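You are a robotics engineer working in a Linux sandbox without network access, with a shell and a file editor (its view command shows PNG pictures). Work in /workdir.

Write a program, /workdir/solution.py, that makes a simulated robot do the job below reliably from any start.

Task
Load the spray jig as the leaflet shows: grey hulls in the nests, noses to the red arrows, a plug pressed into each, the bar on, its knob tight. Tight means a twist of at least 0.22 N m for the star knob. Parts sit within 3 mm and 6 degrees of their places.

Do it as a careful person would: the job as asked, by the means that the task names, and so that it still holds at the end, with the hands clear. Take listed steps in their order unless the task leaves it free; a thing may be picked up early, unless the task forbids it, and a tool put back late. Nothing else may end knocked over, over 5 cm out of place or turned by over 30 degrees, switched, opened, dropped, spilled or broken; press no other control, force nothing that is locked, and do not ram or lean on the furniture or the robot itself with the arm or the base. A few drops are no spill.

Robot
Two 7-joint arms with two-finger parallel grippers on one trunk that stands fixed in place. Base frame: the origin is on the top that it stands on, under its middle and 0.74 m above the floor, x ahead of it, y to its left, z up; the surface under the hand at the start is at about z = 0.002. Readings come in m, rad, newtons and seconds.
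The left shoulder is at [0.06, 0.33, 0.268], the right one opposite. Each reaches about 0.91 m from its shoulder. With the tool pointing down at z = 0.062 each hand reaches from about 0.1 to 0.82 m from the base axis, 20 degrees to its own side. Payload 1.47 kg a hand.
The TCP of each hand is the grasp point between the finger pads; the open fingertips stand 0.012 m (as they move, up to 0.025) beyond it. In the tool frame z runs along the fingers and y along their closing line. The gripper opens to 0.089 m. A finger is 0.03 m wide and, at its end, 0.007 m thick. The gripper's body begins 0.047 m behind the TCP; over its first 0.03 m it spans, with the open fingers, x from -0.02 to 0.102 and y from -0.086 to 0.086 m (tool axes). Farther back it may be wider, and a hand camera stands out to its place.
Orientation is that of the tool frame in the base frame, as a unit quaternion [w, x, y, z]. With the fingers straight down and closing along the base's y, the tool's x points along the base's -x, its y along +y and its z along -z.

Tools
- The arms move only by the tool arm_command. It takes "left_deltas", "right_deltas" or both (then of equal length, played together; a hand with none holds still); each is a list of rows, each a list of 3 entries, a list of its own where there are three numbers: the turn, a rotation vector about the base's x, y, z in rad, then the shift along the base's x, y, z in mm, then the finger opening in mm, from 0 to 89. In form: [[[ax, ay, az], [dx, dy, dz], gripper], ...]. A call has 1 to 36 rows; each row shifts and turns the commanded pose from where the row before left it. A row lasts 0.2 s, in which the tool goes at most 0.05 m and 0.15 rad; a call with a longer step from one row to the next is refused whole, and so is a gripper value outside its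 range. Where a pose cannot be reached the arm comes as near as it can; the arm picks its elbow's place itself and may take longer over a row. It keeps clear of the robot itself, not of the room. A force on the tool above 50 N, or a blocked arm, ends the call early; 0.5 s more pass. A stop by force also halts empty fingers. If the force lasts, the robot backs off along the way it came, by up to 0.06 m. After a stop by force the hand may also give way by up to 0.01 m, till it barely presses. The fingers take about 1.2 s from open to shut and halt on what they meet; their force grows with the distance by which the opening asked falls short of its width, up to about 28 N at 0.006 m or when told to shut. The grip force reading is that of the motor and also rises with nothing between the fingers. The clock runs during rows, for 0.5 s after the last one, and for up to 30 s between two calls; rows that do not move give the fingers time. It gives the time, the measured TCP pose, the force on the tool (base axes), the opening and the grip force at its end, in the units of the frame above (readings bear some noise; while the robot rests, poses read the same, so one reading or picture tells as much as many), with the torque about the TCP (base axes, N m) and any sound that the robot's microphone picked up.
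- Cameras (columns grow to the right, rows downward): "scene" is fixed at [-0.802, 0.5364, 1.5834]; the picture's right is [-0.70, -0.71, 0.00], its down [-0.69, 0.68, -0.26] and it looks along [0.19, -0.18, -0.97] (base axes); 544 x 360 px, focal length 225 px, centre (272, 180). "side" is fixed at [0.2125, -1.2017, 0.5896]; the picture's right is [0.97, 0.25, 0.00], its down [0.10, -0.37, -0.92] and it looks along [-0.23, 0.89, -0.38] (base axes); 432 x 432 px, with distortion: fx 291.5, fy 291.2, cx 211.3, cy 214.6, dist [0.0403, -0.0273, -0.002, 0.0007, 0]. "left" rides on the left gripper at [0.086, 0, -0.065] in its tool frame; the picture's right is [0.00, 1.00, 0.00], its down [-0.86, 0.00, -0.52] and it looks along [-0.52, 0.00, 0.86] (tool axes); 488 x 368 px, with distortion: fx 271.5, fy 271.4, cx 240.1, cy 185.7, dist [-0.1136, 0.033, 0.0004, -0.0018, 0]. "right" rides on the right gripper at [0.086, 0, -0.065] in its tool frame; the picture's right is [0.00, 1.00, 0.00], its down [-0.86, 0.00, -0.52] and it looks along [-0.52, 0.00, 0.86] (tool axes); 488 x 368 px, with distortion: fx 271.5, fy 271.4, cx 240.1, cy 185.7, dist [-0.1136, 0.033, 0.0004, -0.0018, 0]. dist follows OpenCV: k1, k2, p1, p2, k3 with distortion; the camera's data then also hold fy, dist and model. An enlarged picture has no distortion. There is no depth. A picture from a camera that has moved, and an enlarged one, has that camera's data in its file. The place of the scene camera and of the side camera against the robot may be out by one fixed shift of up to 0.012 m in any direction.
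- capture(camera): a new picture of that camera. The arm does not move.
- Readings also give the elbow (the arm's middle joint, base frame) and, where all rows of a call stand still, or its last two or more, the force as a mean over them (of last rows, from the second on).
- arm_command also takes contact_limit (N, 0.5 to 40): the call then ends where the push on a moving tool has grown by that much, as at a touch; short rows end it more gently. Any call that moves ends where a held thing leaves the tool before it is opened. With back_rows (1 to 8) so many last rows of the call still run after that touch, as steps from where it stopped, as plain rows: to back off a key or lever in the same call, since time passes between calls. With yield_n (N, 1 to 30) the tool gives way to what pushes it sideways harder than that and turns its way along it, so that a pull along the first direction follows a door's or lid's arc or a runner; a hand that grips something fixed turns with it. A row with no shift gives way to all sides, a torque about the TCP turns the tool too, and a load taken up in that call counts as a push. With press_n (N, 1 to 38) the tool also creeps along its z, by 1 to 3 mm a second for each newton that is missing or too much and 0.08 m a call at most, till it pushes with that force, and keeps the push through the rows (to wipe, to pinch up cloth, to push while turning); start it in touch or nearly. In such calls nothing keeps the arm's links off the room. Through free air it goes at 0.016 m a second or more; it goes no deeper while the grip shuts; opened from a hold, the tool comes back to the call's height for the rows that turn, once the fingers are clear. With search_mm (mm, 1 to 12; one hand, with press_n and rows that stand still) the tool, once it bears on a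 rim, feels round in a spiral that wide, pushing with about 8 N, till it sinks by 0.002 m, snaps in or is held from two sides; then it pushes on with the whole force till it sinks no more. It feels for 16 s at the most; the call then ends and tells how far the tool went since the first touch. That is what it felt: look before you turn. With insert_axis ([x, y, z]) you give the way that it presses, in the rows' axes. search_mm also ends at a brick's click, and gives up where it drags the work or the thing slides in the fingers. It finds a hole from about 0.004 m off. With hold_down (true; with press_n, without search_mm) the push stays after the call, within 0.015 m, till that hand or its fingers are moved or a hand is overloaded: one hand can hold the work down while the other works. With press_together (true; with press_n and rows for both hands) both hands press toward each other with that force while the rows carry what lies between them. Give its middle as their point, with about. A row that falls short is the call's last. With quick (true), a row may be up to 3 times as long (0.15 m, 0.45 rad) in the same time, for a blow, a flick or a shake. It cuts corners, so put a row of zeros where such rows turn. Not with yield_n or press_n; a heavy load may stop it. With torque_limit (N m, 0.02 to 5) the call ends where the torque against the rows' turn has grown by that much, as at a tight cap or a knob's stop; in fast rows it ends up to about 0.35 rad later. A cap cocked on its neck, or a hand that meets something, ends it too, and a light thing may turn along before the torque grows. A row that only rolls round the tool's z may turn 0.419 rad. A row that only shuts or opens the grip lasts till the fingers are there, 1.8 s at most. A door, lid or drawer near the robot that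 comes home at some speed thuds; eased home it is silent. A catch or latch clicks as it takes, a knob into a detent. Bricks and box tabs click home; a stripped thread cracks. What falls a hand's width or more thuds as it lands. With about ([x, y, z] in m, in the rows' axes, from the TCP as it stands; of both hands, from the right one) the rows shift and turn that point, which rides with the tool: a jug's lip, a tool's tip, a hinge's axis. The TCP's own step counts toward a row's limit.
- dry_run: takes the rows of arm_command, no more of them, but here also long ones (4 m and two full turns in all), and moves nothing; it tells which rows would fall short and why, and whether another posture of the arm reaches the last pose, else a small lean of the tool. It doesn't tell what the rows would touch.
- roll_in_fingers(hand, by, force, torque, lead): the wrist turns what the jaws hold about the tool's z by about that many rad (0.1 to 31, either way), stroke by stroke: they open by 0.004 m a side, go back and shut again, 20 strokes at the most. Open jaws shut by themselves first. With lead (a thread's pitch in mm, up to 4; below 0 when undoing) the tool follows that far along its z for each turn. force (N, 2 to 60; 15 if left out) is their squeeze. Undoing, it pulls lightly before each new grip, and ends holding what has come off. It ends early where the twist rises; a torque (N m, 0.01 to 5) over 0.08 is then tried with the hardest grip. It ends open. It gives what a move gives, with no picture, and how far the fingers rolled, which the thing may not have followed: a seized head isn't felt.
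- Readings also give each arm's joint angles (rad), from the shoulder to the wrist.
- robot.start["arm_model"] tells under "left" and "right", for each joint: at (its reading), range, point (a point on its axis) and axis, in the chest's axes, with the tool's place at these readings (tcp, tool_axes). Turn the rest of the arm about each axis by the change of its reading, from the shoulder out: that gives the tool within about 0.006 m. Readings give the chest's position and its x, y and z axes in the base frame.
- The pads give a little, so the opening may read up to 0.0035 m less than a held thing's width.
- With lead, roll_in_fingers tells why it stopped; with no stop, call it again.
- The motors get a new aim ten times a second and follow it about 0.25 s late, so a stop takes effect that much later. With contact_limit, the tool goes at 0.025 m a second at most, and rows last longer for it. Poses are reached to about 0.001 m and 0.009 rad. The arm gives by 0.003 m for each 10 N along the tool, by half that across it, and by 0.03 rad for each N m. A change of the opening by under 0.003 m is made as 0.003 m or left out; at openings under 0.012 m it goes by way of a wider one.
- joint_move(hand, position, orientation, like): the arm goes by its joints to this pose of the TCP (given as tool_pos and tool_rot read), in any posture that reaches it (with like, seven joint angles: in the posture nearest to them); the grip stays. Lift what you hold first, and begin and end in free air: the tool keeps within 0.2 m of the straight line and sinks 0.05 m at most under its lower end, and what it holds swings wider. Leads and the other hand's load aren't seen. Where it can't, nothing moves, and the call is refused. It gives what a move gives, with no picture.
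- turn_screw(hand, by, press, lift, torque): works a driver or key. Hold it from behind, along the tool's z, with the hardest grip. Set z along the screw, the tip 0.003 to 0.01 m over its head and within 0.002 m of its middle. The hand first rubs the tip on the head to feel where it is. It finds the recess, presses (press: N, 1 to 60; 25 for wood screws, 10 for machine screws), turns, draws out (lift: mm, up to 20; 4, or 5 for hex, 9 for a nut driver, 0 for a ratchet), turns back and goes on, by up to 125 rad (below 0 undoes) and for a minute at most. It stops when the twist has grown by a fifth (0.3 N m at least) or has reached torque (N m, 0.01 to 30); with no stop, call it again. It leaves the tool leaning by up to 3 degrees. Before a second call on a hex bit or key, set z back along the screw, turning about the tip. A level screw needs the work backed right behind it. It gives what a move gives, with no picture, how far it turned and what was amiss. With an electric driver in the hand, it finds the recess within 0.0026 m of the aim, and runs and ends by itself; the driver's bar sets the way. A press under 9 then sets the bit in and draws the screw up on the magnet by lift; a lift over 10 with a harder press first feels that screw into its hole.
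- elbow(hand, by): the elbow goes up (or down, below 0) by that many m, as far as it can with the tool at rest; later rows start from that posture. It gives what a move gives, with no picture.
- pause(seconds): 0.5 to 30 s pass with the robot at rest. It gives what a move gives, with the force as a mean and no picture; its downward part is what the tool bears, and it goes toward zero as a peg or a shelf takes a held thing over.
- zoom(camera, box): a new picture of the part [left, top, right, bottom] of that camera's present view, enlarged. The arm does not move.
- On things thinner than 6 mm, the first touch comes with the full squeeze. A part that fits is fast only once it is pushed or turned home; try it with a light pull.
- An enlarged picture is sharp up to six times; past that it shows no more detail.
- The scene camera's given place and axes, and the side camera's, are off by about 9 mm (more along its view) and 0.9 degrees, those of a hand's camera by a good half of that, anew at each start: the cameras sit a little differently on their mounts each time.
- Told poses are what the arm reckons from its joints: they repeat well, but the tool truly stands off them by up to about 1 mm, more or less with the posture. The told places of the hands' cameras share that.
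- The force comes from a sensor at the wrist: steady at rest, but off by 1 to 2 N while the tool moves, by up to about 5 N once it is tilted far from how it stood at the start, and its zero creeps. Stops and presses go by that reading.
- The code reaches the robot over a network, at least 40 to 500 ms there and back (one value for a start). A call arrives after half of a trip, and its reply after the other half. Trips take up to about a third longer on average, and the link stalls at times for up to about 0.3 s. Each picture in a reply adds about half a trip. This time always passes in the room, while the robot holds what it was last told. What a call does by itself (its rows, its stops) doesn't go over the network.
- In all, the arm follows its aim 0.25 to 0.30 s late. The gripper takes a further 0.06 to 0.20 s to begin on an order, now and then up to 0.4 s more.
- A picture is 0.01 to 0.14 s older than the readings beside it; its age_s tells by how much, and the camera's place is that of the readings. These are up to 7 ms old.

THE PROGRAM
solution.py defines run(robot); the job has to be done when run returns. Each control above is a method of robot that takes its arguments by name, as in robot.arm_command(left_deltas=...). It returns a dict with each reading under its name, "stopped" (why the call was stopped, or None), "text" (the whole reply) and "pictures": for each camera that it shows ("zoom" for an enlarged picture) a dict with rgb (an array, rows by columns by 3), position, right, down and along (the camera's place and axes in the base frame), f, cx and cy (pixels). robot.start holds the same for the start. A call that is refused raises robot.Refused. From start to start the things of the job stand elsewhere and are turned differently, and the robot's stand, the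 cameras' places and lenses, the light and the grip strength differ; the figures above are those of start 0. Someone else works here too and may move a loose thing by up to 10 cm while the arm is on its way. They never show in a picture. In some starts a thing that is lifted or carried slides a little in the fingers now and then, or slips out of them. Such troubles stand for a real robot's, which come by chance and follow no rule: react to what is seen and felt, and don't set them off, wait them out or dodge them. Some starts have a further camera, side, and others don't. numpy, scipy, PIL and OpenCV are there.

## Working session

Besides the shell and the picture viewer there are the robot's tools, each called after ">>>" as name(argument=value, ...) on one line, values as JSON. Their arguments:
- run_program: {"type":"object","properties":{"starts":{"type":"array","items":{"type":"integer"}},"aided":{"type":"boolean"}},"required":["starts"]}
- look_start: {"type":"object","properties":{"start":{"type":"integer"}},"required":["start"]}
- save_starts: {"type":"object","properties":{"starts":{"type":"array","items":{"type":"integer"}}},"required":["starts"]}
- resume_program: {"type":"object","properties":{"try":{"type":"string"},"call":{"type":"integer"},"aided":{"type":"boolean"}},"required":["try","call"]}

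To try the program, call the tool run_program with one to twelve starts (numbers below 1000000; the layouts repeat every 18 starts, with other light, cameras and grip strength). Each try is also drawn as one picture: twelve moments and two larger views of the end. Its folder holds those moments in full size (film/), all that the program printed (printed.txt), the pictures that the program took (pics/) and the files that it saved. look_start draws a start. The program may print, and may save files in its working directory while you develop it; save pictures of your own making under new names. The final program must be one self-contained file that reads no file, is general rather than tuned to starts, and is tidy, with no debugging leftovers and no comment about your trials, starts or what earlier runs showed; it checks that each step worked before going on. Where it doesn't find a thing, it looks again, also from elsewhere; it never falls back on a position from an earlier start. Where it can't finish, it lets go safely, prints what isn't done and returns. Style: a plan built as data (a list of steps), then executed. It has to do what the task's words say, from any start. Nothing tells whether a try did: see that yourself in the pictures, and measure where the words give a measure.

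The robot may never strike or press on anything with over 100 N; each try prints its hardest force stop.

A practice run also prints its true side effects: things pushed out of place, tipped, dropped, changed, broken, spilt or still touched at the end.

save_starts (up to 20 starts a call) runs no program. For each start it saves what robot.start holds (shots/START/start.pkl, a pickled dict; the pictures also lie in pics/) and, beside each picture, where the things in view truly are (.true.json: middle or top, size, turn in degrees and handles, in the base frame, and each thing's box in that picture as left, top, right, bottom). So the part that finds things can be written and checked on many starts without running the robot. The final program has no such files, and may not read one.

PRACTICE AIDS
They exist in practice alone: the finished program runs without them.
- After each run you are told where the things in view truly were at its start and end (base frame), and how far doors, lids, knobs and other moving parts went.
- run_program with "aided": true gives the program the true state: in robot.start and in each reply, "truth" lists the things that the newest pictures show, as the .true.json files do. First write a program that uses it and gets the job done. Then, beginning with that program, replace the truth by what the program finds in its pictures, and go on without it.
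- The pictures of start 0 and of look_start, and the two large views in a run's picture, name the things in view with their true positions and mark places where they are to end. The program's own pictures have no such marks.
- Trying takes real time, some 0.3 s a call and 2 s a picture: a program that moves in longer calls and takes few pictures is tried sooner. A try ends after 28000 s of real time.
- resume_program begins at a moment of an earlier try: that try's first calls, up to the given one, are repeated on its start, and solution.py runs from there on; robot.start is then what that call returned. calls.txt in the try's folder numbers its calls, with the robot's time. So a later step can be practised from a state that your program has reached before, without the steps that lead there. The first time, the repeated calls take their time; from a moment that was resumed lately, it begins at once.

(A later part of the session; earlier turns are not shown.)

```bash
cd /workdir && cat src/i_job.py
```

```text
# ---------------------------------------------------------------- the job

ATTEMPTS = 16               # at each step; setting a part down to take it anew is one
PLUG_HOME = 24.2 * MM       # the height of a plug's underside once it is pressed in
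PITCH = 1.25                # of the stud's thread, in mm


def calibrate(sightings, camera, jig):
    """Correct the camera's mount and the jig's pose by the arrows seen: (view, pixel, arrow)."""
    def corrected(state):
        return (camera @ frame(state[3:6], turn(*state[:3])),
                frame(jig[:3, 3] + state[6:9], turn(z=state[9]) @ jig[:3, :3]))

    def misses(state):
        mount, pose = corrected(state)
        rows = []
        for view, pixel, arrow in sightings:
            view.remount(mount)
            place = carry(pose, arrow)
            rows.append((view.cast(pixel, place[2])[0] - place)[:2] / (0.3 * MM))
        return np.r_[np.ravel(rows), state / ([0.015] * 3 + [0.008] * 3 + [1, 1, 1 * MM, 1])]

    result = least_squares(misses, np.zeros(10), loss="soft_l1", x_scale=0.01)
    if np.median(abs(result.fun[:-10])) > 2:
        raise Trouble("the views of the arrows don't agree")
    return corrected(result.x)


def cheapest(options):
    """Tuples in the order of their first entries, which are costs."""
    return sorted(options, key=lambda option: option[0])


def strain(twist):
    """The cost of having the wrist turned that far from its middle."""
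    return (wrap(twist) / 2.2) ** 4


class Job:
    def __init__(self, robot):
        self.robot = robot
        self.arms = left, right = Arm(robot, "left"), Arm(robot, "right")
        left.other, right.other = right, left
        self.arm = None         # the one at work; the other is parked
        self.jig = CRAMPED
        self.views = []         # all views over the bench, oldest first
        self.loose = []         # (shape, pose) of the parts that lie about
        self.seated = []        # (shape, pose in the jig's frame) of those in their places
        self.shaken = set()     # the shapes of which a part may have tumbled
        self.troubles = 0       # how often the present step has failed
        self.misses = 0         # how many of its searches have come to nothing
        self.last = None        # where its part was last known to be
        self.failed = []        # (arm, the tool's pose) of the grasps that have not worked in it
        self.used = []          # the spots on which its part has been set aside

    # ------------------------------------------------------------ arms and views

    def blocks(self, but=None):
        parts = self.loose + [(shape, self.jig @ pose) for shape, pose in self.seated]
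        bases = [column(frame(arm.shoulder * (1, 1, 0)), 0.34, 0.06) for arm in self.arms]
        return fixtures(self.jig) + bases + [block_of(*part) for part in parts if part[1] is not but]

    def parking(self, arm):
        spot = np.array([0.35, self.jig[1, 3] + 0.43 * arm.side, 0.25])
        return stance(spot, arm.easy_yaw(spot))

    def park(self, arm):
        if apart(arm.tool[:3, 3], self.parking(arm)[:3, 3]) > 0.02:
            arm.travel([self.parking(arm)], self.blocks())

    def use(self, arm):
        if arm is not self.arm:
            self.park(arm.other)
        self.arm = arm
        return arm

    def look_at(self, arm, spot, distance, angles):
        """Take a picture of a spot from the first (swing, lean) that the arm can reach, if possible
        with nothing in between."""
        blocks = self.blocks()
        poses = [arm.outlook(spot, distance, swing * DEG, lean * DEG) for swing, lean in angles]
        poses.sort(key=lambda tool: hidden(spot, (tool @ arm.camera)[:3, 3], blocks))
        self.use(arm).travel(poses, blocks)
        self.views.append(arm.look())
        return self.views[-1]

    def overlook(self, arm, spot, distance):
        """Look down on a spot; from another side each time the step has failed twice more."""
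        swings = np.roll((0, 60, -60), self.troubles // 2)
        return self.look_at(arm, spot, distance, [(s, lean) for lean in (23, 5, -15) for s in swings])

    # ------------------------------------------------------------ the jig

    def find_jig(self, arm):
        known = [other.jig[:3, 3] for other in self.arms if other.jig is not None]
        for spot in known + list(box((0.3, 0.2, 0.4), (0.05, -0.15, 0.25), [0])):
            with suppress(Trouble):
                view = self.overlook(arm, spot, 0.38)
                if spot_jig(view):
                    return view
        raise Trouble("the jig's arrows are nowhere to be seen")

    def learn_jig(self, name):
        """Look at the arrows from several sides, for the jig's pose and the camera's mount."""
        arm = next(arm for arm in self.arms if arm.name == name)
        views = [self.find_jig(arm)]
        self.jig = jig = spot_jig(views[0])[0]
        for y, swing, lean, distance in ((0.08, -90, 15, 0.24), (0, 0, 0, 0.2), (-0.08, 90, 15, 0.24)):
            angles = [(swing, lean), (0.6 * swing, lean), (0.6 * swing, -10)]
            views.append(self.look_at(arm, carry(jig, (0.053, y * arm.side, PLATE)), distance, angles))
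        sightings = []
        for view in views:
            for seen in spot_arrows(view):
                gaps = np.linalg.norm(carry(jig, ARROWS) - seen, axis=1)
                if gaps.min() < 0.025:
                    sightings.append((view, view.project(seen), ARROWS[gaps.argmin()]))
        if len(sightings) < 10:
            raise Trouble("too few of the arrows were seen")
        arm.camera, arm.jig = calibrate(sightings, arm.camera, jig)
        self.jig = arm.jig
        plate = views[0].sample(views[0].rgb, carry(arm.jig, box((-0.03, 0, 0.03), NESTS, [PLATE]))[None])
        arm.gains = arm.gains * CREAM / np.median(plate[0], axis=0)

    # ------------------------------------------------------------ finding parts

    def is_loose(self, shape, pose, view):
        """False for what is in its place already, off the bench, or a picture on the leaflet."""
        middle = carry(pose, shape.middle)
        x, y, _ = carry(np.linalg.inv(self.jig), middle)
        if x < LEAFLET - (0.015 if abs(y) < 0.29 else 0.12) or middle[0] < -0.05 or not WALL < y < BOXES:
            return False
        if clearances(middle[None], MAST)[0] < 0.012:
            return False
        seats = [carry(self.jig @ seat, shape.middle) for other, seat in self.seated if other is shape]
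        return all(apart(view.cast(view.project(middle), seat[2])[0], seat) > 0.015 for seat in seats)

    def survey(self, view):
        """Bring the list of loose parts up to date with those that a view shows upright."""
        self.loose = [part for part in self.loose if not view.shows(part[1][:3, 3])[0]]
        for shape in SPOTTERS:
            found = [pose for pose in sight(shape, view) if self.is_loose(shape, pose, view)]
            self.loose += [(shape, pose) for pose in found]

    def in_view(self, shape, view):
        return [pose for kind, pose in self.loose if kind is shape and view.shows(pose[:3, 3])[0]]

    def lookouts(self, hints):
        """(arm, view) over each hinted spot and then over all the bench, but for what has been seen."""
        grid = carry(self.jig, box((-0.1, 0.04, 0.18, 0.3), np.linspace(-0.49, 0.49, 8), [0]))
        views = []
        for spot in hints + sorted(grid, key=lambda spot: apart(spot, hints[0])):
            if np.any([view.shows(spot + ring(0.08, 0, 8)) for view in views], axis=0).all():
                continue
            for arm in sorted(self.arms, key=lambda arm: apart(arm.shoulder, spot) - 0.1 * (arm is self.arm)):
                try:
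                    views.append(self.overlook(arm, spot, 0.34))
                except Trouble:
                    continue
                yield arm, views[-1]
                break

    def traces(self, shape, view):
        """Where a view has a part's colour, leaving out the things that are known to have it too."""
        others = [(self.jig @ seat, shape.solids) for other, seat in self.seated if other is shape]
        others += [(pose, [box(*zip(np.subtract(low, radius), np.add(high, radius)))])
                   for pose, low, high, radius in MAST]
        if shape is PLUG:
            others += [(self.jig @ frame(arrow), [ring(0.012, 0, 8)]) for arrow in ARROWS]
        return evidence(shape, view, others)

    def examine(self, arm, shape, view, near, examined):
        """Look from two more sides at what may be parts in a view; the pose of the first that is."""
        blobs = [(2, pose) for pose in self.in_view(shape, view)]
        blobs += spot_blobs(shape, view, self.traces(shape, view))
        blobs = [(2 * apart(rough[:3, 3], near) - clearness, rough) for clearness, rough in blobs
                 if self.is_loose(shape, rough, view)]
        for _, rough in cheapest(blobs)[:3]:
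            spot, views = carry(rough, shape.middle), [view]
            if any(apart(spot, other) < 0.025 for other in examined):
                continue
            examined.append(spot)
            leans, swings = np.roll((-30, -15), self.misses), np.roll((50, 30, 75), self.misses)
            for side in (1, -1):
                angles = [(side * swing, lean) for lean in (*leans, 5) for swing in (*swings, 0)]
                end = spot + rough[:3, 0] * 0.1 * side * (shape is BAR)
                with suppress(Trouble):
                    views.append(self.look_at(arm, end, 0.2, angles))
            pose = resolve(shape, rough, views, [self.traces(shape, view) for view in views])
            if pose is not None and len(views) > 1 and self.is_loose(shape, pose, view):
                self.loose = [(kind, other) for kind, other in self.loose if kind is not shape
                              or apart(carry(other, shape.middle), spot) > 0.5 * shape.size[1] + 0.008]
                self.loose.append((shape, pose))
                return [pose]
        return []

    def search(self, shape, near):
        """Look about for loose parts of a shape; `near` is the likeliest place in the jig's frame."""
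        hints = [self.last] * (self.last is not None) + [carry(self.jig, near)]
        hints += [pose[:3, 3] for kind, pose in self.loose if kind is shape]
        examined = []
        for arm, view in self.lookouts(hints):
            self.survey(view)
            if shape in self.shaken or self.troubles > 1:
                found = self.examine(arm, shape, view, hints[0], examined)
            else:
                found = self.in_view(shape, view)
            if found:
                return found
        self.shaken.add(shape)
        self.misses += 1
        glimpsed = [pose for kind, pose in self.loose if kind is shape]
        if not glimpsed:
            raise Trouble(f"no loose {shape.name} is to be seen")
        return glimpsed

    # ------------------------------------------------------------ picking up

    def placings(self, arm, shape, grip, pose):
        """The poses of the tool that bring a part so gripped to a pose, handiest first."""
        blocks, opening = self.blocks(), HOLDS[shape].width + LOOSE
        tools = [pose @ np.linalg.inv(grip) for pose in alike(shape, pose)]
        for tool in sorted(tools, key=lambda tool: abs(arm.linkage.twist(tool))):
            if elbow_room(tool, opening, blocks) > 1 * MM and arm.posture(tool, blocks) is not None:
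                yield tool

    def can_seat(self, arm, shape, grip, seat):
        return (tilt(grip) > np.pi - HOLDS[shape].lean
                and any(True for _ in self.placings(arm, shape, grip, self.jig @ seat)))

    def effort(self, arm, tool):
        """The cost of an arm's taking a pose for a grasp."""
        fails = sum(3 if angle_between(tool, pose) < 15 * DEG and abs(tool - pose)[2, 3] < 5 * MM else 0.7
                    for other, pose in self.failed if arm is other and apart(tool[:3, 3], pose[:3, 3]) < 0.02)
        return (strain(arm.linkage.twist(tool)) + 4 * apart(arm.shoulder, tool[:3, 3])
                + 0.3 * (arm is not self.arm) + fails)

    def choose(self, shape, parts, seat):
        """The handiest (arm, part, grasp), counting what it takes to seat the part after it."""
        options = [(grasp.cost + self.effort(arm, grasp.tool), arm, part, grasp)
                   for part in parts for grasp in grasps(shape, part) for arm in self.arms]
        parked = {arm: arm.links(arm.linkage.solve(self.parking(arm))) for arm in self.arms}
        least, best = np.inf, None
        for cost, arm, part, grasp in cheapest(options):
            if cost >= least:
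                break
            blocks = self.blocks(but=part) + parked[arm.other]
            way = [raised(grasp.tool, by, grasp.back) for by in (0, 0.035, 0.075)]
            room = min(elbow_room(tool, grasp.opening, blocks) for tool in way)
            cost += max(0, 4 * MM - room) / MM
            if cost < least and room > -2 * MM and all(arm.posture(tool, blocks) is not None for tool in way):
                if upright(part) and not self.can_seat(arm, shape, np.linalg.inv(grasp.tool) @ part, seat):
                    cost += REGRASP
                if cost < least and any(arm.routes(way[1], blocks)):
                    least, best = cost, (arm, part, grasp)
        if best is None:
            raise Trouble(f"the {shape.name} is out of reach")
        return best

    def track(self, shape, part, views):
        """Refine a part's pose with a further view, which has to show it where it was."""
        view = views[-1]
        if not upright(part):
            hits, area = tally(shape, part, [view], [self.traces(shape, view)])
            if hits < 0.1 * area:
                raise Trouble(f"the {shape.name} is not where it was seen")
            return part
        if len(views) == 1:
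            part = fit(shape, part, views, lying(shape), reach=6 * MM)
        moved = fit(shape, part, [view], lying(shape))
        if not confirms(view, shape, moved) or apart(moved[:3, 3], part[:3, 3]) > 5 * MM:
            raise Trouble(f"the {shape.name} is not where it was seen")
        return fit(shape, part, views, lying(shape))

    def pick(self, shape, parts, seat):
        """Take one of these parts, looking at it anew each time the hand has come nearer.
        Return the arm, and whether the part stood upright."""
        arm, seen, grasp = self.choose(shape, parts, seat)
        held_at = np.linalg.inv(seen) @ grasp.tool
        self.last = carry(seen, shape.middle) * (1, 1, 0)
        self.failed.append((arm, grasp.tool))
        self.use(arm).set_fingers(grasp.opening)
        arm.travel([raised(grasp.tool, 0.035, grasp.back)], self.blocks())
        views = [arm.look()]
        part = self.track(shape, seen, views)
        for by in (25 * MM, 0):
            arm.sink(raised(part @ held_at, by, grasp.back))
            views.append(arm.look())
            part = self.track(shape, part, views)
        arm.set_fingers(0)
        if abs(arm.opening - grasp.width) > 5 * MM:
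            raise Trouble(f"the fingers did not shut on the {shape.name}")
        self.loose = [other for other in self.loose if other[1] is not seen]
        arm.held, arm.grip = shape, centred(shape, np.linalg.inv(arm.tool) @ part)
        self.failed.pop()
        arm.rise()
        self.regard(arm)
        return arm, upright(part)

    def regard(self, arm):
        """Look at the held part, and take note if it has slid in the fingers."""
        shape, view = arm.held, arm.look()
        was = arm.tool @ arm.grip
        slack = (1 * MM, 0.5 * MM, 5 * MM, 0.005, 0.05, 0.01 * bool(shape.period))
        now = fit(shape, was, [view], slack, turn(z=heading(arm.tool[:3, 1]) + np.pi / 2))
        before, after = (agreement(shape, pose, view) for pose in (was, now))
        if stray(shape, now, was) > 1.2 * MM and after > before + 0.15:
            arm.grip = np.linalg.inv(arm.tool) @ now

    # ------------------------------------------------------------ putting down

    def release(self, arm, back=0.0):
        """Open the fingers, draw them back that far along themselves, and rise."""
        arm.held = None
        arm.set_fingers(arm.opening + LOOSE)
        self.last = arm.tool[:3, 3] * (1, 1, 0)
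        if back:
            arm.feel(arm.aim @ frame((0, 0, -back)), 8)
        arm.rise()

    def touch_down(self, arm, pose, free):
        """Lower the held part onto a pose, by feel from `free` above it; how far short it stops."""
        arm.sink(raised(pose, free) @ np.linalg.inv(arm.grip))
        arm.feel(raised(pose, -5 * MM) @ np.linalg.inv(arm.grip), 4, 2 * MM)
        self.regard(arm)
        return (arm.tool @ arm.grip - pose)[2, 3]

    def insert(self, arm, seat):
        """Set the held part on its seat, feeling for the way in wherever it catches."""
        shape, seating = arm.held, SEATINGS[arm.held]
        pose = arm.travel(self.placings(arm, shape, arm.grip, arm.jig @ seat), self.blocks()) @ arm.grip
        self.regard(arm)
        short = self.touch_down(arm, pose, seating.free)
        for depth, moves in seating.stages:
            tries = iter([pose @ move for move in moves])
            while short > depth:
                pose = next(tries, None)
                if pose is None:
                    raise Trouble(f"the {shape.name} does not go onto its seat")
                arm.follow(raised(arm.aim, 2 * MM))
                short = self.touch_down(arm, pose, short + 2 * MM)
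        if short < -3 * MM:
            raise Trouble(f"the {shape.name} has missed its seat")

    def spare_spots(self, arm, shape):
        """(cost, pose) of places for a part that are bare, open all round, handy and not used yet."""
        blocks, footprint = self.blocks(), (shape.cloud - shape.middle) * (1, 1, 0) + UP * 0.01
        grid = carry(self.jig, box(np.arange(-0.14, 0.26, 0.02), np.arange(-0.42, 0.43, 0.02), [FLOOR]))
        spots = []
        for clutter, pose in bare_spots(shape, grid[abs(apart(grid.T, arm.shoulder) - 0.39) < 0.14], self.views):
            spots.append((10 * clutter + 5 * abs(apart(pose[:3, 3], arm.shoulder) - 0.36)
                          + sum(apart(pose[:3, 3], used) < 0.03 for used in self.used), pose))
        room = clearances(np.array([pose[:3, 3] + UP * 0.12 for _, pose in spots]), blocks)
        spots = cheapest((cost + 25 * max(0, 0.18 - free), pose) for (cost, pose), free in zip(spots, room))
        return islice((spot for spot in spots if clearances(carry(spot[1], footprint), blocks).min() > 0.02), 400)

    def put_aside(self, arm):
        """Set the held part down on a bare spot, as well as its grip allows, to take it anew."""
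        shape, blocks = arm.held, self.blocks() + arm.other.links(arm.other.angles)
        ways = cheapest(landings(shape, arm.grip, arm.opening))[:10]
        options = []
        for (more, spot), (cost, way), flip in product(self.spare_spots(arm, shape), ways, (1, -1)):
            tool = spot @ np.diag([flip, flip, 1, 1]) @ way
            # A round part on its side is best taken with the camera toward its top.
            top = (tool @ arm.grip)[:3, 2] * (1, 1, 0) * (shape in ROUND)
            later = np.linalg.norm(top) * strain(heading(top) - heading(tool[:3, 3] - arm.shoulder))
            options.append((cost + more + strain(arm.linkage.twist(tool)) + later, tool))
        tools = (tool for _, tool in cheapest(options)
                 if elbow_room(tool, arm.opening + LOOSE, blocks) > 5 * MM and arm.posture(tool, blocks) is not None)
        self.set_down(arm, arm.travel(tools, blocks))

    def set_down(self, arm, tool):
        """Lower the held part till it touches, which should be at that pose of the tool; let go."""
        self.shaken.add(arm.held)
        self.used.append(carry(tool @ arm.grip, arm.held.middle))
        arm.feel(raised(tool, -10 * MM), 4)
        self.release(arm, back=0.04)

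    def load(self, shape, parts, seat):
        """Fetch one of these parts and set it on its seat; return the arm, still holding it."""
        arm, stood = self.pick(shape, parts, seat)
        if not (stood and self.can_seat(arm, shape, arm.grip, seat)):
            raise Trouble(f"the {shape.name} has to be set down and taken anew")
        self.insert(arm, seat)
        return arm

    def prod(self, arm, spot, force=0):
        """Touch a spot from above with the shut fingertips, and press on it if a force is given.
        Return how far above it they end, and the sound."""
        arm.set_fingers(0)
        spot = spot + UP * fingertip(0)
        tool = arm.travel([stance(spot, arm.easy_yaw(spot) + swing) for swing in (0, 1, -1)], self.blocks())
        arm.sink(raised(tool, 9 * MM))
        arm.feel(raised(tool, -6 * MM), 3.5, 2 * MM)
        reached, sound = arm.push(force) if force else (arm.tool, "")
        arm.rise()
        return (reached - tool)[2, 3], sound

    # ------------------------------------------------------------ the steps

    def nest_hull(self, y):
        seat = frame((0, y, PLATE))
        arm = self.load(HULL, self.search(HULL, (-0.05, np.sign(y) * 0.35, 0)), seat)
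        self.release(arm)
        view = arm.look()
        pose = fit(HULL, arm.jig @ seat, [view], (5 * MM, 5 * MM, 0, 0, 0, 0.1))
        if not confirms(view, HULL, pose) or apart(pose[:3, 3], carry(arm.jig, seat[:3, 3])) > 2.2 * MM:
            self.shaken.add(HULL)
            raise Trouble("the hull does not sit in its nest")
        self.seated.append((HULL, np.linalg.inv(arm.jig) @ pose))

    def press_plug(self, y):
        hull = min((pose for shape, pose in self.seated if shape is HULL), key=lambda pose: abs(pose[1, 3] - y))
        seat = frame((hull[0, 3], y, PLUG_HOME))
        arm = self.load(PLUG, self.search(PLUG, (0.05, np.sign(y) * 0.35, 0)), raised(seat, 1.4 * MM))
        self.release(arm)
        try:
            for force in (22, 32):
                height, sound = self.prod(arm, carry(arm.jig @ seat, UP * PLUG.size[2]), force)
                if "snap" in sound:
                    break
            else:
                if abs(height) > 1.5 * MM:
                    raise Trouble("the plug has not gone home")
        except Trouble:
            self.shaken.add(PLUG)
            raise
        self.seated.append((PLUG, seat))

    def centre_hull(self, y):
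        """A nest leaves its hull some play lengthwise. If it has shifted, a pinch on its plug centres it."""
        arm, hold = self.use(self.arm.other if self.troubles else self.arm), HOLDS[PLUG]
        seat = arm.jig @ frame((0, y, PLUG_HOME))
        spot = carry(seat, UP * (hold.gap + fingertip(hold.width)))
        tools = [stance(spot, heading(side * seat[:3, 1])) for side in (1, -1)]
        arm.set_fingers(hold.width + PLAYS[0])
        tool = arm.travel(sorted(tools, key=lambda tool: abs(arm.linkage.twist(tool))), self.blocks())
        for slack in (1.2 * MM, 2.2 * MM):
            view = arm.look()
            plug = fit(PLUG, seat, [view], (5 * MM, 3 * MM, 0, 0, 0, 0))
            if confirms(view, PLUG, plug) and abs((plug - seat)[:3, 3] @ seat[:3, 0]) < slack:
                return
            arm.sink(tool)
            arm.set_fingers(0)
            self.release(arm)
        raise Trouble("the hull is not in the middle of its nest")

    def lay_bar(self):
        seat = frame((0, 0, 0.0425), turn(z=np.pi / 2))
        parts = self.search(BAR, (-0.13, 0, 0))
        if not any(stray(BAR, pose, self.jig @ seat) < 4 * MM for pose in alike(BAR, parts[0])):
            arm = self.load(BAR, parts, seat)
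            self.release(arm)
            view = arm.look()
            hits, area = tally(BAR, arm.jig @ seat, [view], [self.traces(BAR, view)])
            if hits < 0.65 * area:
                self.shaken.add(BAR)
                raise Trouble("the bar does not sit on its posts")
        self.seated.append((BAR, seat))

    def screw_knob(self):
        seat = frame((0, 0, 0.055))
        arm = self.load(KNOB, self.search(KNOB, (0.15, 0, 0)), raised(seat, 7 * MM))
        arm.held, self.last = None, self.jig[:3, 3]
        self.shaken.add(KNOB)
        for _ in range(6):
            if tight := arm.roll(25, lead=PITCH, torque=0.32):
                break
            shallow = (arm.tool - arm.jig @ seat)[2, 3] - 0.036     # as when it has slid in the fingers
            if shallow > 3 * MM:
                arm.feel(raised(arm.aim, -shallow), 4)
        spot, opening = arm.tool[:3, 3], arm.opening
        arm.rise()
        height, _ = self.prod(arm, carry(arm.jig @ seat, UP * KNOB.size[2]))
        there = height > -4 * MM
        if there and tight and height < 2.2 * MM:
            self.seated.append((KNOB, seat))
            return
        if there:
            arm.set_fingers(opening)
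            arm.sink(arm.travel([stance(spot, arm.easy_yaw(spot))], self.blocks()))
            for _ in range(2):
                arm.roll(-22, lead=-PITCH)
            self.release(arm)
        raise Trouble("the knob has not run down its thread and come tight")

    def clear_hands(self):
        for arm in self.arms:
            self.park(arm)

    # ------------------------------------------------------------ carrying out the plan

    def make_ready(self):
        """Get the working hand empty and up above the things on the bench."""
        arm = self.arm
        if arm and arm.held:
            arm.rise()
            self.put_aside(arm)
        elif arm and arm.opening > arm.asked + 5 * MM:
            self.release(arm)
        elif arm:
            arm.rise()

    def achieve(self, step):
        """Try a step till it has worked; False if it does not."""
        self.misses, self.last, self.failed, self.used = 0, None, [], []
        for self.troubles in range(ATTEMPTS):
            try:
                self.make_ready()
                step.action(self, *step.arguments)
                return True
            except (Trouble, self.robot.Refused) as trouble:
                print(f"{step.goal}: {trouble}")
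                if isinstance(trouble, Dropped):
                    self.shaken.add(trouble.shape)
                    self.last = self.arm.tool[:3, 3] * (1, 1, 0)
        return False

    def give_up(self):
        """Let go safely and take the hands away."""
        with suppress(Trouble, self.robot.Refused):
            self.make_ready()
        with suppress(Trouble, self.robot.Refused):
            if self.arm and self.arm.held:
                self.set_down(self.arm, raised(self.arm.aim, -carry(self.arm.aim, self.arm.bulk())[:, 2].min()))
            self.clear_hands()


Step = namedtuple("Step", "goal action arguments")
PLAN = ([Step(f"jig located with the {name} camera", Job.learn_jig, (name,)) for name in ("right", "left")]
        + [Step(f"hull in nest {n + 1}", Job.nest_hull, (NESTS[n],)) for n in (1, 0, 2, 3)]
        + [Step(f"plug in hull {n + 1}", Job.press_plug, (NESTS[n],)) for n in (2, 3, 1, 0)]
        + [Step(f"hull {n + 1} centred", Job.centre_hull, (NESTS[n],)) for n in range(4)]
        + [Step("bar on its posts", Job.lay_bar, ()),
           Step("knob tight", Job.screw_knob, ()),
           Step("hands clear", Job.clear_hands, ())])


def run(robot):
    job = Job(robot)
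    for index, step in enumerate(PLAN):
        if not job.achieve(step):
            job.give_up()
            print("Not done:", "; ".join(step.goal for step in PLAN[index:]))
            return
        print("Done:", step.goal)
```

```bash
cd /workdir && cat src/a_geometry.py src/b_view.py src/c_fit.py src/d_shapes.py
```

```text
"""Load the spray jig: four hulls, a plug in each, the clamp bar, the star knob.

Everything is found with the hand cameras. Each camera's mount is first calibrated on the
jig's red arrows; parts are then located by fitting models of their edges to the pictures.
Lengths are in m and angles in rad; a pose is a 4 x 4 matrix in the base frame.
"""
from collections import namedtuple
from contextlib import suppress
from dataclasses import dataclass
from itertools import compress, islice, permutations, product

import cv2
import numpy as np
from scipy.ndimage import gaussian_filter1d
from scipy.optimize import least_squares
from scipy.spatial.transform import Rotation

MM = 0.001
DEG = np.pi / 180
UP = np.array([0.0, 0.0, 1.0])


class Trouble(Exception):
    """A move or a check did not work out; the step may be tried again."""


# ---------------------------------------------------------------- geometry

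def turn(x=0.0, y=0.0, z=0.0):
    """The rotation matrix of a rotation vector."""
    return Rotation.from_rotvec([x, y, z]).as_matrix()


def frame(position=(0, 0, 0), axes=np.eye(3)):
    pose = np.eye(4)
    pose[:3, :3], pose[:3, 3] = axes, position
    return pose


def raised(pose, by, way=UP):
    return frame(way * by) @ pose


def carry(pose, points):
    """Points given in a pose's own frame, in the frame that the pose is given in."""
    return np.asarray(points, float) @ pose[:3, :3].T + pose[:3, 3]


def unit(vectors):
    return vectors / np.maximum(np.linalg.norm(vectors, axis=-1, keepdims=True), 1e-12)


def wrap(angle):
    return (angle + np.pi) % (2 * np.pi) - np.pi


def heading(vector):
    return np.arctan2(vector[1], vector[0])


def toward(angle):
    return np.array([np.cos(angle), np.sin(angle), 0.0])


def tilt(pose):
    """How far a pose's z leans from straight up."""
    return np.arccos(np.clip(pose[2, 2], -1, 1))


def upright(pose):
    return pose[2, 2] > 1 - 1e-9


def angle_between(a, b):
    return Rotation.from_matrix(a[:3, :3].T @ b[:3, :3]).magnitude()


def between(a, b, share):
    """The pose that share of the way from a to b."""
    spin = Rotation.from_matrix(b[:3, :3] @ a[:3, :3].T).as_rotvec()
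    return frame(a[:3, 3] + share * (b - a)[:3, 3], turn(*share * spin) @ a[:3, :3])


def apart(a, b):
    """The level distance between two points."""
    return np.hypot(a[0] - b[0], a[1] - b[1])


def ring(radius, z, count=48, lobe=0.0):
    """Points round the z axis; `lobe` is the height of six lobes, two of them along y."""
    angle = np.arange(count) * 2 * np.pi / count
    radius = radius - lobe * np.cos(6 * angle)
    return np.c_[radius * np.cos(angle), radius * np.sin(angle), np.full(count, z)]


def box(xs, ys, zs):
    return np.array([(x, y, z) for x in xs for y in ys for z in zs], float)


# ---------------------------------------------------------------- pictures

PAD_HALF = 16 * MM                              # half the width of a finger
CREAM = np.array([182.0, 178.0, 170.0])         # pictures are scaled to give the jig this colour
MAT = 97                                        # then the mat is about this green
CHANNELS = {"light": (0.3, 0.5, 0.2), "red": (1, -0.5, -0.5), "blue": (-0.5, -0.5, 1)}


def fingertip(opening):
    """How far the fingertips stand beyond the TCP; they swing on 55 mm links."""
    return np.sqrt(0.055 ** 2 - (opening / 2 - 0.009) ** 2) - 0.030


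def finger_blocks(opening):
    """The corners of the fingers and their links, as convex blocks in the tool frame."""
    tip, half = fingertip(opening), opening / 2
    for side in (-1, 1):
        pad = box((-PAD_HALF, PAD_HALF), (half, half + 0.007), (tip - 0.042, tip))
        back = box((-0.009, 0.009), (half + 0.007, half + 0.013), (tip - 0.042, tip - 0.008))
        joint = box((-PAD_HALF, PAD_HALF), (half, half + 0.016), (tip - 0.052, tip - 0.042))
        knuckle = box((-0.008, 0.008), (half / 2 + 0.04, half / 2 + 0.063), (-0.06, -0.048))
        for block in (np.r_[pad, back], np.r_[joint, knuckle]):
            yield block * (1, side, 1)


class View:
    """A picture of a hand camera, with that camera's pose in the tool frame and its gains."""

    def __init__(self, picture, tool, opening, camera, gains):
        self.rgb = np.float32(picture["rgb"] * gains)
        self.focal = np.array([picture["f"], picture.get("fy", picture["f"])])
        self.middle = np.array([picture["cx"], picture["cy"]]) - 0.5
        self.lens = np.array(picture.get("dist", np.zeros(5)), float)
        self.tool, self.opening = tool, opening
        self.channels = {name: self.rgb @ np.float32(mix) for name, mix in CHANNELS.items()}
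        self.channels["black"] = self.rgb.min(axis=-1) - 2 * self.rgb.max(axis=-1)
        self.remount(camera)

    def remount(self, camera):
        self.pose = self.tool @ camera
        self.eye = self.pose[:3, 3]
        self._free = None

    def project(self, points):
        local = (points - self.eye) @ self.pose[:3, :3]
        depth = np.maximum(local[..., 2], 1e-3)
        x, y = np.clip(local[..., 0] / depth, -3, 3), np.clip(local[..., 1] / depth, -3, 3)
        k1, k2, p1, p2, k3 = self.lens
        r2 = x * x + y * y
        radial = 1 + r2 * (k1 + r2 * (k2 + r2 * k3))
        bent = np.stack([x * radial + 2 * p1 * x * y + p2 * (r2 + 2 * x * x),
                         y * radial + 2 * p2 * x * y + p1 * (r2 + 2 * y * y)], axis=-1)
        return bent * self.focal + self.middle

    def cast(self, pixels, z):
        """Where the pixels' rays meet the level z."""
        flat = (np.asarray(pixels, float).reshape(-1, 1, 2) - self.middle) / self.focal
        flat = cv2.undistortPointsIter(flat, np.eye(3), self.lens, None, None, (3, 20, 1e-9))
        rays = np.c_[flat[:, 0], np.ones(len(flat))] @ self.pose[:3, :3].T
        return self.eye + rays * (z - self.eye[2]) / np.minimum(rays[:, 2:], -1e-3)

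    def sample(self, image, points):
        """An image of this view's size, read at a grid of points in space."""
        pixels = self.project(points).astype(np.float32)
        return cv2.remap(image, pixels[..., 0], pixels[..., 1], cv2.INTER_LINEAR)

    def cover(self, pose, solids):
        """A mask of the pixels that convex solids at a pose cover."""
        mask = np.zeros(self.rgb.shape[:2], np.uint8)
        for solid in solids:
            corners = np.clip(self.project(carry(pose, solid)), -2000, 2000)
            cv2.fillConvexPoly(mask, cv2.convexHull(np.int32(16 * corners)), 1, shift=4)
        return mask

    @property
    def free(self):
        """1 where the picture shows the room, 0 at its border and on the hand's fingers."""
        if self._free is None:
            fingers = self.cover(self.tool, finger_blocks(self.opening))
            self._free = np.float32(np.pad(1 - fingers[2:-2, 2:-2], 2))
        return self._free

    def shows(self, points):
        return self.sample(self.free, np.reshape(points, (1, -1, 3)))[0] > 0.99

    def plan(self, z, cell=1 * MM, span=0.36):
        """The picture as seen from above on the level z: (points, colours, where known)."""
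        middle = self.cast([np.array(self.rgb.shape[1::-1]) / 2], z)[0]
        steps = np.arange(-span, span, cell)
        points = np.stack(np.meshgrid(middle[0] + steps, middle[1] + steps, [z]), axis=-1)[:, :, 0]
        return points, self.sample(self.rgb, points), self.sample(self.free, points) > 0.99


def is_red(rgb):
    return rgb[..., 0] > 1.35 * np.maximum(rgb[..., 1], rgb[..., 2]) + 6


def is_blue(rgb):
    return (rgb[..., 2] > 1.5 * rgb[..., 0] + 10) & (rgb[..., 2] > 1.2 * rgb[..., 1] + 4)


def is_green(rgb):
    return (rgb[..., 1] > 1.15 * rgb[..., 0] + 2) & (rgb[..., 1] > 1.04 * rgb[..., 2])


def is_plain(rgb):
    return ~(is_red(rgb) | is_green(rgb) | is_blue(rgb))


def blackness(rgb):
    """From 0 to 1; it falls off slowly, for black plastic may have a sheen."""
    return is_plain(rgb) * np.clip((130 - rgb.max(axis=-1)) / 45, 0, 1)


def is_grey(rgb):
    """Primer is darker than the table and cooler than the jig, also where that is in shadow."""
    red, green, blue = np.moveaxis(rgb / CREAM, -1, 0)
    return is_plain(rgb) & ((green < 0.3) | (green < 0.9) & (blue > 1.025 * red))


def disc(size):
    return cv2.getStructuringElement(cv2.MORPH_ELLIPSE, (size, size))


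def patches(mask, least, most):
    """The connected patches of a mask with an area in that range, each as its indices."""
    count, labels, stats, _ = cv2.connectedComponentsWithStats(mask.astype(np.uint8))
    for label in range(1, count):
        left, top, width, height, area = stats[label]
        if least <= area <= most:
            rows, columns = np.nonzero(labels[top:top + height, left:left + width] == label)
            yield rows + top, columns + left


# ---------------------------------------------------------------- fitting shapes to pictures

# Edge points, each with the direction along the edge and the one across it. A "line" is thin
# and dark, a "hole" is dark on its inner side, an "outline" is a solid's edge against the room.
Edges = namedtuple("Edges", "kind points along across")
# How far along its normal each edge point was found, and by how much blur may swell it.
Measured = namedtuple("Measured", "points normals offsets swell found")


def straights(kind, segments, z, spacing=2 * MM):
    """Level edges between points given in mm; an outline runs anticlockwise."""
    points, along = [], []
    for start, end in np.array(segments, float) * MM:
        count = max(2, round(np.linalg.norm(end - start) / spacing))
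        points += [(*point, z) for point in np.linspace(start, end, count)]
        along += [(*unit(end - start), 0)] * count
    return Edges(kind, np.array(points), np.array(along), np.cross(along, UP))


def holes(radius, z, xs=(0,)):
    outward = np.tile(ring(1, 0, round(radius * 6000)), (len(xs), 1))
    middles = np.repeat([(x, 0, z) for x in xs], len(outward) // len(xs), axis=0)
    return Edges("hole", middles + radius * outward, np.cross(UP, outward), outward)


def outlines(solids, view):
    """The edges that convex solids, given as point clouds, show against their background."""
    pixels = [view.project(solid).astype(np.float32) for solid in solids]
    corners = [cv2.convexHull(shown, returnPoints=False)[:, 0] for shown in pixels]
    for index, solid in enumerate(solids):
        loop = solid[np.r_[corners[index], corners[index][0]]]
        way = np.r_[0, np.cumsum(np.linalg.norm(np.diff(loop, axis=0), axis=1))]
        stations = np.arange(0.5 * MM, way[-1], max(1.2 * MM, way[-1] / 250))
        side = np.searchsorted(way, stations) - 1
        along = unit(loop[side + 1] - loop[side])
        points = loop[side] + along * (stations - way[side])[:, None]
        keep = np.ones(len(points), bool)
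        for other in set(range(len(solids))) - {index}:
            polygon = pixels[other][corners[other]]
            keep &= [cv2.pointPolygonTest(polygon, tuple(pixel), True) < -1
                     for pixel in view.project(points)]
        if keep.any():
            across = np.cross(along, points - view.eye)
            yield Edges("outline", points[keep], along[keep], across[keep])


def faces(pose, view):
    """Whether a part at that pose has its top toward the camera."""
    return unit(view.eye - pose[:3, 3]) @ pose[:3, 2] > 0.3


def edges_in_view(shape, pose, view):
    """The edges of a shape at that pose which face the camera."""
    if not shape.marks:
        yield from outlines([carry(pose, solid) for solid in shape.solids], view)
    elif faces(pose, view):
        for kind, points, along, across in shape.marks:
            points, axes = carry(pose, points), pose[:3, :3].T
            along, across = along @ axes, across @ axes
            near = np.sum(across * unit(view.eye - points), axis=1) > -0.25
            keep = near | (kind != "hole")
            if keep.any():
                yield Edges(kind, points[keep], along[keep], across[keep])


def measure(shape, edges, view, reach):
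    """Search across each edge point for the edge itself."""
    rays = edges.points - view.eye
    normals = unit(np.cross(edges.along, rays))
    normals *= np.sign(np.sum(normals * edges.across, axis=1))[:, None]
    blur = max(np.median(np.linalg.norm(rays, axis=1)) / view.focal[0], 0.25 * MM)
    step = blur / 2
    count = int(reach / step) + 1
    offsets = np.arange(-count - 6, count + 7) * step
    grid = edges.points[:, None] + offsets[:, None] * normals[:, None]
    image = view.channels[shape.colour if edges.kind == "outline" else "light"]
    profile = np.mean([view.sample(image, grid + shift * edges.along[:, None])
                       for shift in (-0.6 * MM, 0, 0.6 * MM)], axis=0)
    if edges.kind == "line":
        response, least = 4 * gaussian_filter1d(profile, 2, order=2), 0.4
    else:
        sign = 1 if edges.kind == "hole" else -1
        response, least = 2 * sign * gaussian_filter1d(profile, 2, order=1), 2.5
    free = view.sample(view.free, grid) > 0.99
    response = np.where(free[:, :-6] & free[:, 6:], response[:, 3:-3], 0)[:, 2:-2]
    offsets = offsets[5:-5]
    best = 1 + np.argmax((response * np.exp(-0.3 * (offsets / reach) ** 2))[:, 1:-1], axis=1)
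    before, peak, after = (response[np.arange(len(best)), best + k] for k in (-1, 0, 1))
    fine = np.clip((before - after) / np.minimum(2 * (before - 2 * peak + after), -1e-6), -1, 1)
    shown = free[:, count + 3] & free[:, count + 9]
    found = (peak > least) & (peak >= 0.9 * np.maximum(before, after))
    swell = np.full(len(best), blur * (edges.kind == "outline"))
    columns = edges.points, normals, offsets[best] + fine * step, swell, found
    return Measured(*(column[shown] for column in columns))


def measure_all(shape, pose, views, reach):
    parts = [measure(shape, edges, view, reach) for view in views
             for edges in edges_in_view(shape, pose, view)]
    empty = np.zeros((0, 3)), np.zeros((0, 3)), np.zeros(0), np.zeros(0), np.zeros(0, bool)
    return Measured(*(np.concatenate(column) for column in zip(empty, *parts)))


def agreement(shape, pose, view):
    """The share of a shape's visible edges that the picture shows where the pose has them.
    Each kind of edge counts the same."""
    slack = 0.35 * MM + 0.4 * np.linalg.norm(pose[:3, 3] - view.eye) / view.focal[0]
    hits = {}
    for edges in edges_in_view(shape, pose, view):
        seen = measure(shape, edges, view, 2 * MM)
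        hits.setdefault(edges.kind, []).extend(seen.found & (abs(seen.offsets) < slack))
    return np.mean([sum(kind) / max(len(kind), 20) for kind in hits.values()] or [0])


def fit(shape, pose, views, slack, axes=np.eye(3), reach=4 * MM):
    """Refine a pose. `slack` is how far it may be off along and about each of `axes`."""
    slack, total = np.array(slack), np.zeros(6)
    for reach in (reach, reach, 3 * MM, 2 * MM, 1.5 * MM, 1.5 * MM):
        seen = measure_all(shape, pose, views, reach)
        points, normals, offsets, swell, _ = (column[seen.found] for column in seen)
        pivot = carry(pose, shape.middle)
        slope = np.c_[normals @ axes, np.cross(points - pivot, normals) @ axes] * slack
        slope, change = np.c_[slope, swell], np.zeros(7)
        for scale in (reach, reach / 2, reach / 4, reach / 4):
            weight = 1 / (1 + ((offsets - slope @ change) / scale) ** 2) ** 2 / (1 * MM) ** 2
            change = np.linalg.solve(slope.T * weight @ slope + np.eye(7),
                                     slope.T * weight @ offsets - np.r_[total, 0])
        total += change[:6]
        shift, spin = (change[:6] * slack).reshape(2, 3) @ axes.T
        pose = frame(pivot + shift, turn(*spin)) @ frame(-pivot) @ pose
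    return pose


# ---------------------------------------------------------------- the parts and the jig

@dataclass(eq=False)
class Shape:
    """A part as the cameras see it. Its origin is on its underside, on its hole or axis."""
    name: str
    solids: list            # convex point clouds
    tint: object            # tells how far pixels have its colour
    colour: str             # the channel in which its outline stands out, if any
    marks: list             # Edges on its top; without any, it is known by its outline
    period: float           # the turn about z after which it looks the same; 0 if it is round

    @property
    def points(self):
        return np.vstack(self.solids)

    @property
    def cloud(self):
        """Points all through the box that holds it."""
        spans = zip(self.points.min(axis=0), self.points.max(axis=0))
        return box(*(np.linspace(low, high, 2 + int((high - low) / 0.012)) for low, high in spans))

    @property
    def size(self):
        return np.ptp(self.points, axis=0)

    @property
    def middle(self):
        return self.points.min(axis=0) + self.size / 2

    def about_middle(self, axes):
        """The change of pose that turns it about its middle."""
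        return frame(self.middle, axes) @ frame(-self.middle)


DECK = 21.5 * MM
GROOVES = ([((-50, y), (22, y)) for y in (-18, 18)] + [((-38.2, -15), (-38.2, 15))]
           + [((x, 19 * side), (x, 23 * side))
              for x in (-43, -31.2, -16.3, -3.3, 10.5) for side in (-1, 1)])
PROFILE = [(-42, 0), (28, 0), (41, 8), (45, 16), (25, 21.5), (-55, 21.5), (-53, 8)]    # nose along x
HULL = Shape("hull", [np.array([(x, y, z) for x, z in PROFILE for y in (-24.7, 24.7)]) * MM],
             is_grey, None, [holes(10.7 * MM, DECK), straights("line", GROOVES, DECK)], 2 * np.pi)
PLUG = Shape("plug", [np.r_[ring(0.0118, 0.018), ring(0.0128, 0.017), ring(0.0128, 0.0063)],
                      np.r_[ring(0.0102, 0.006), ring(0.0100, 0.004), ring(0.0083, 0)]],
             is_red, "red", [], 0)
BAR_RIM = [((-178, -10), (178, -10)), ((180, -8), (180, 8)),
           ((178, 10), (-178, 10)), ((-180, 8), (-180, -8))]
BAR = Shape("bar", [box((x, x + 0.06), (-0.01, 0.01), (0, 0.012)) for x in np.linspace(-0.18, 0.12, 6)],
            is_blue, "blue",
            [holes(4.9 * MM, 0.012, (-0.1685, 0, 0.1685)),
             straights("outline", BAR_RIM, 0.012, 4 * MM)], np.pi)
KNOB = Shape("knob", [np.r_[ring(0.0159, 0.021, lobe=0.0011), ring(0.0171, 0.019, lobe=0.0012),
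                            ring(0.0171, 0.008, lobe=0.0012)],
                      np.r_[ring(0.0092, 0.008), ring(0.0092, 0)]], blackness, "black", [], np.pi / 3)

# The jig's frame is on the table under the stud, with x pointing as the arrows do.
FLOOR = 3 * MM              # loose parts lie on the table, the mat or a tray: this high, +- 3 mm
PLATE = 10 * MM
NESTS = (-0.120, -0.046, 0.046, 0.120)
ARROWS = np.array([(0.053, y, PLATE) for y in NESTS])
POSTS = np.array([(0, -0.1685, 0.059), (0, 0, 0.064), (0, 0.1685, 0.059)])
LEAFLET = -0.165            # the nearest that its front edge comes
WALL = -0.595               # the wall on one side of the bench
BOXES = 0.58                # where the boxes and the label feeder on its other side begin
# Until the jig has been seen, the arms move as if the wall and the leaflet were this near.
CRAMPED = frame((0.31, -0.05, 0), turn(z=np.pi))
```

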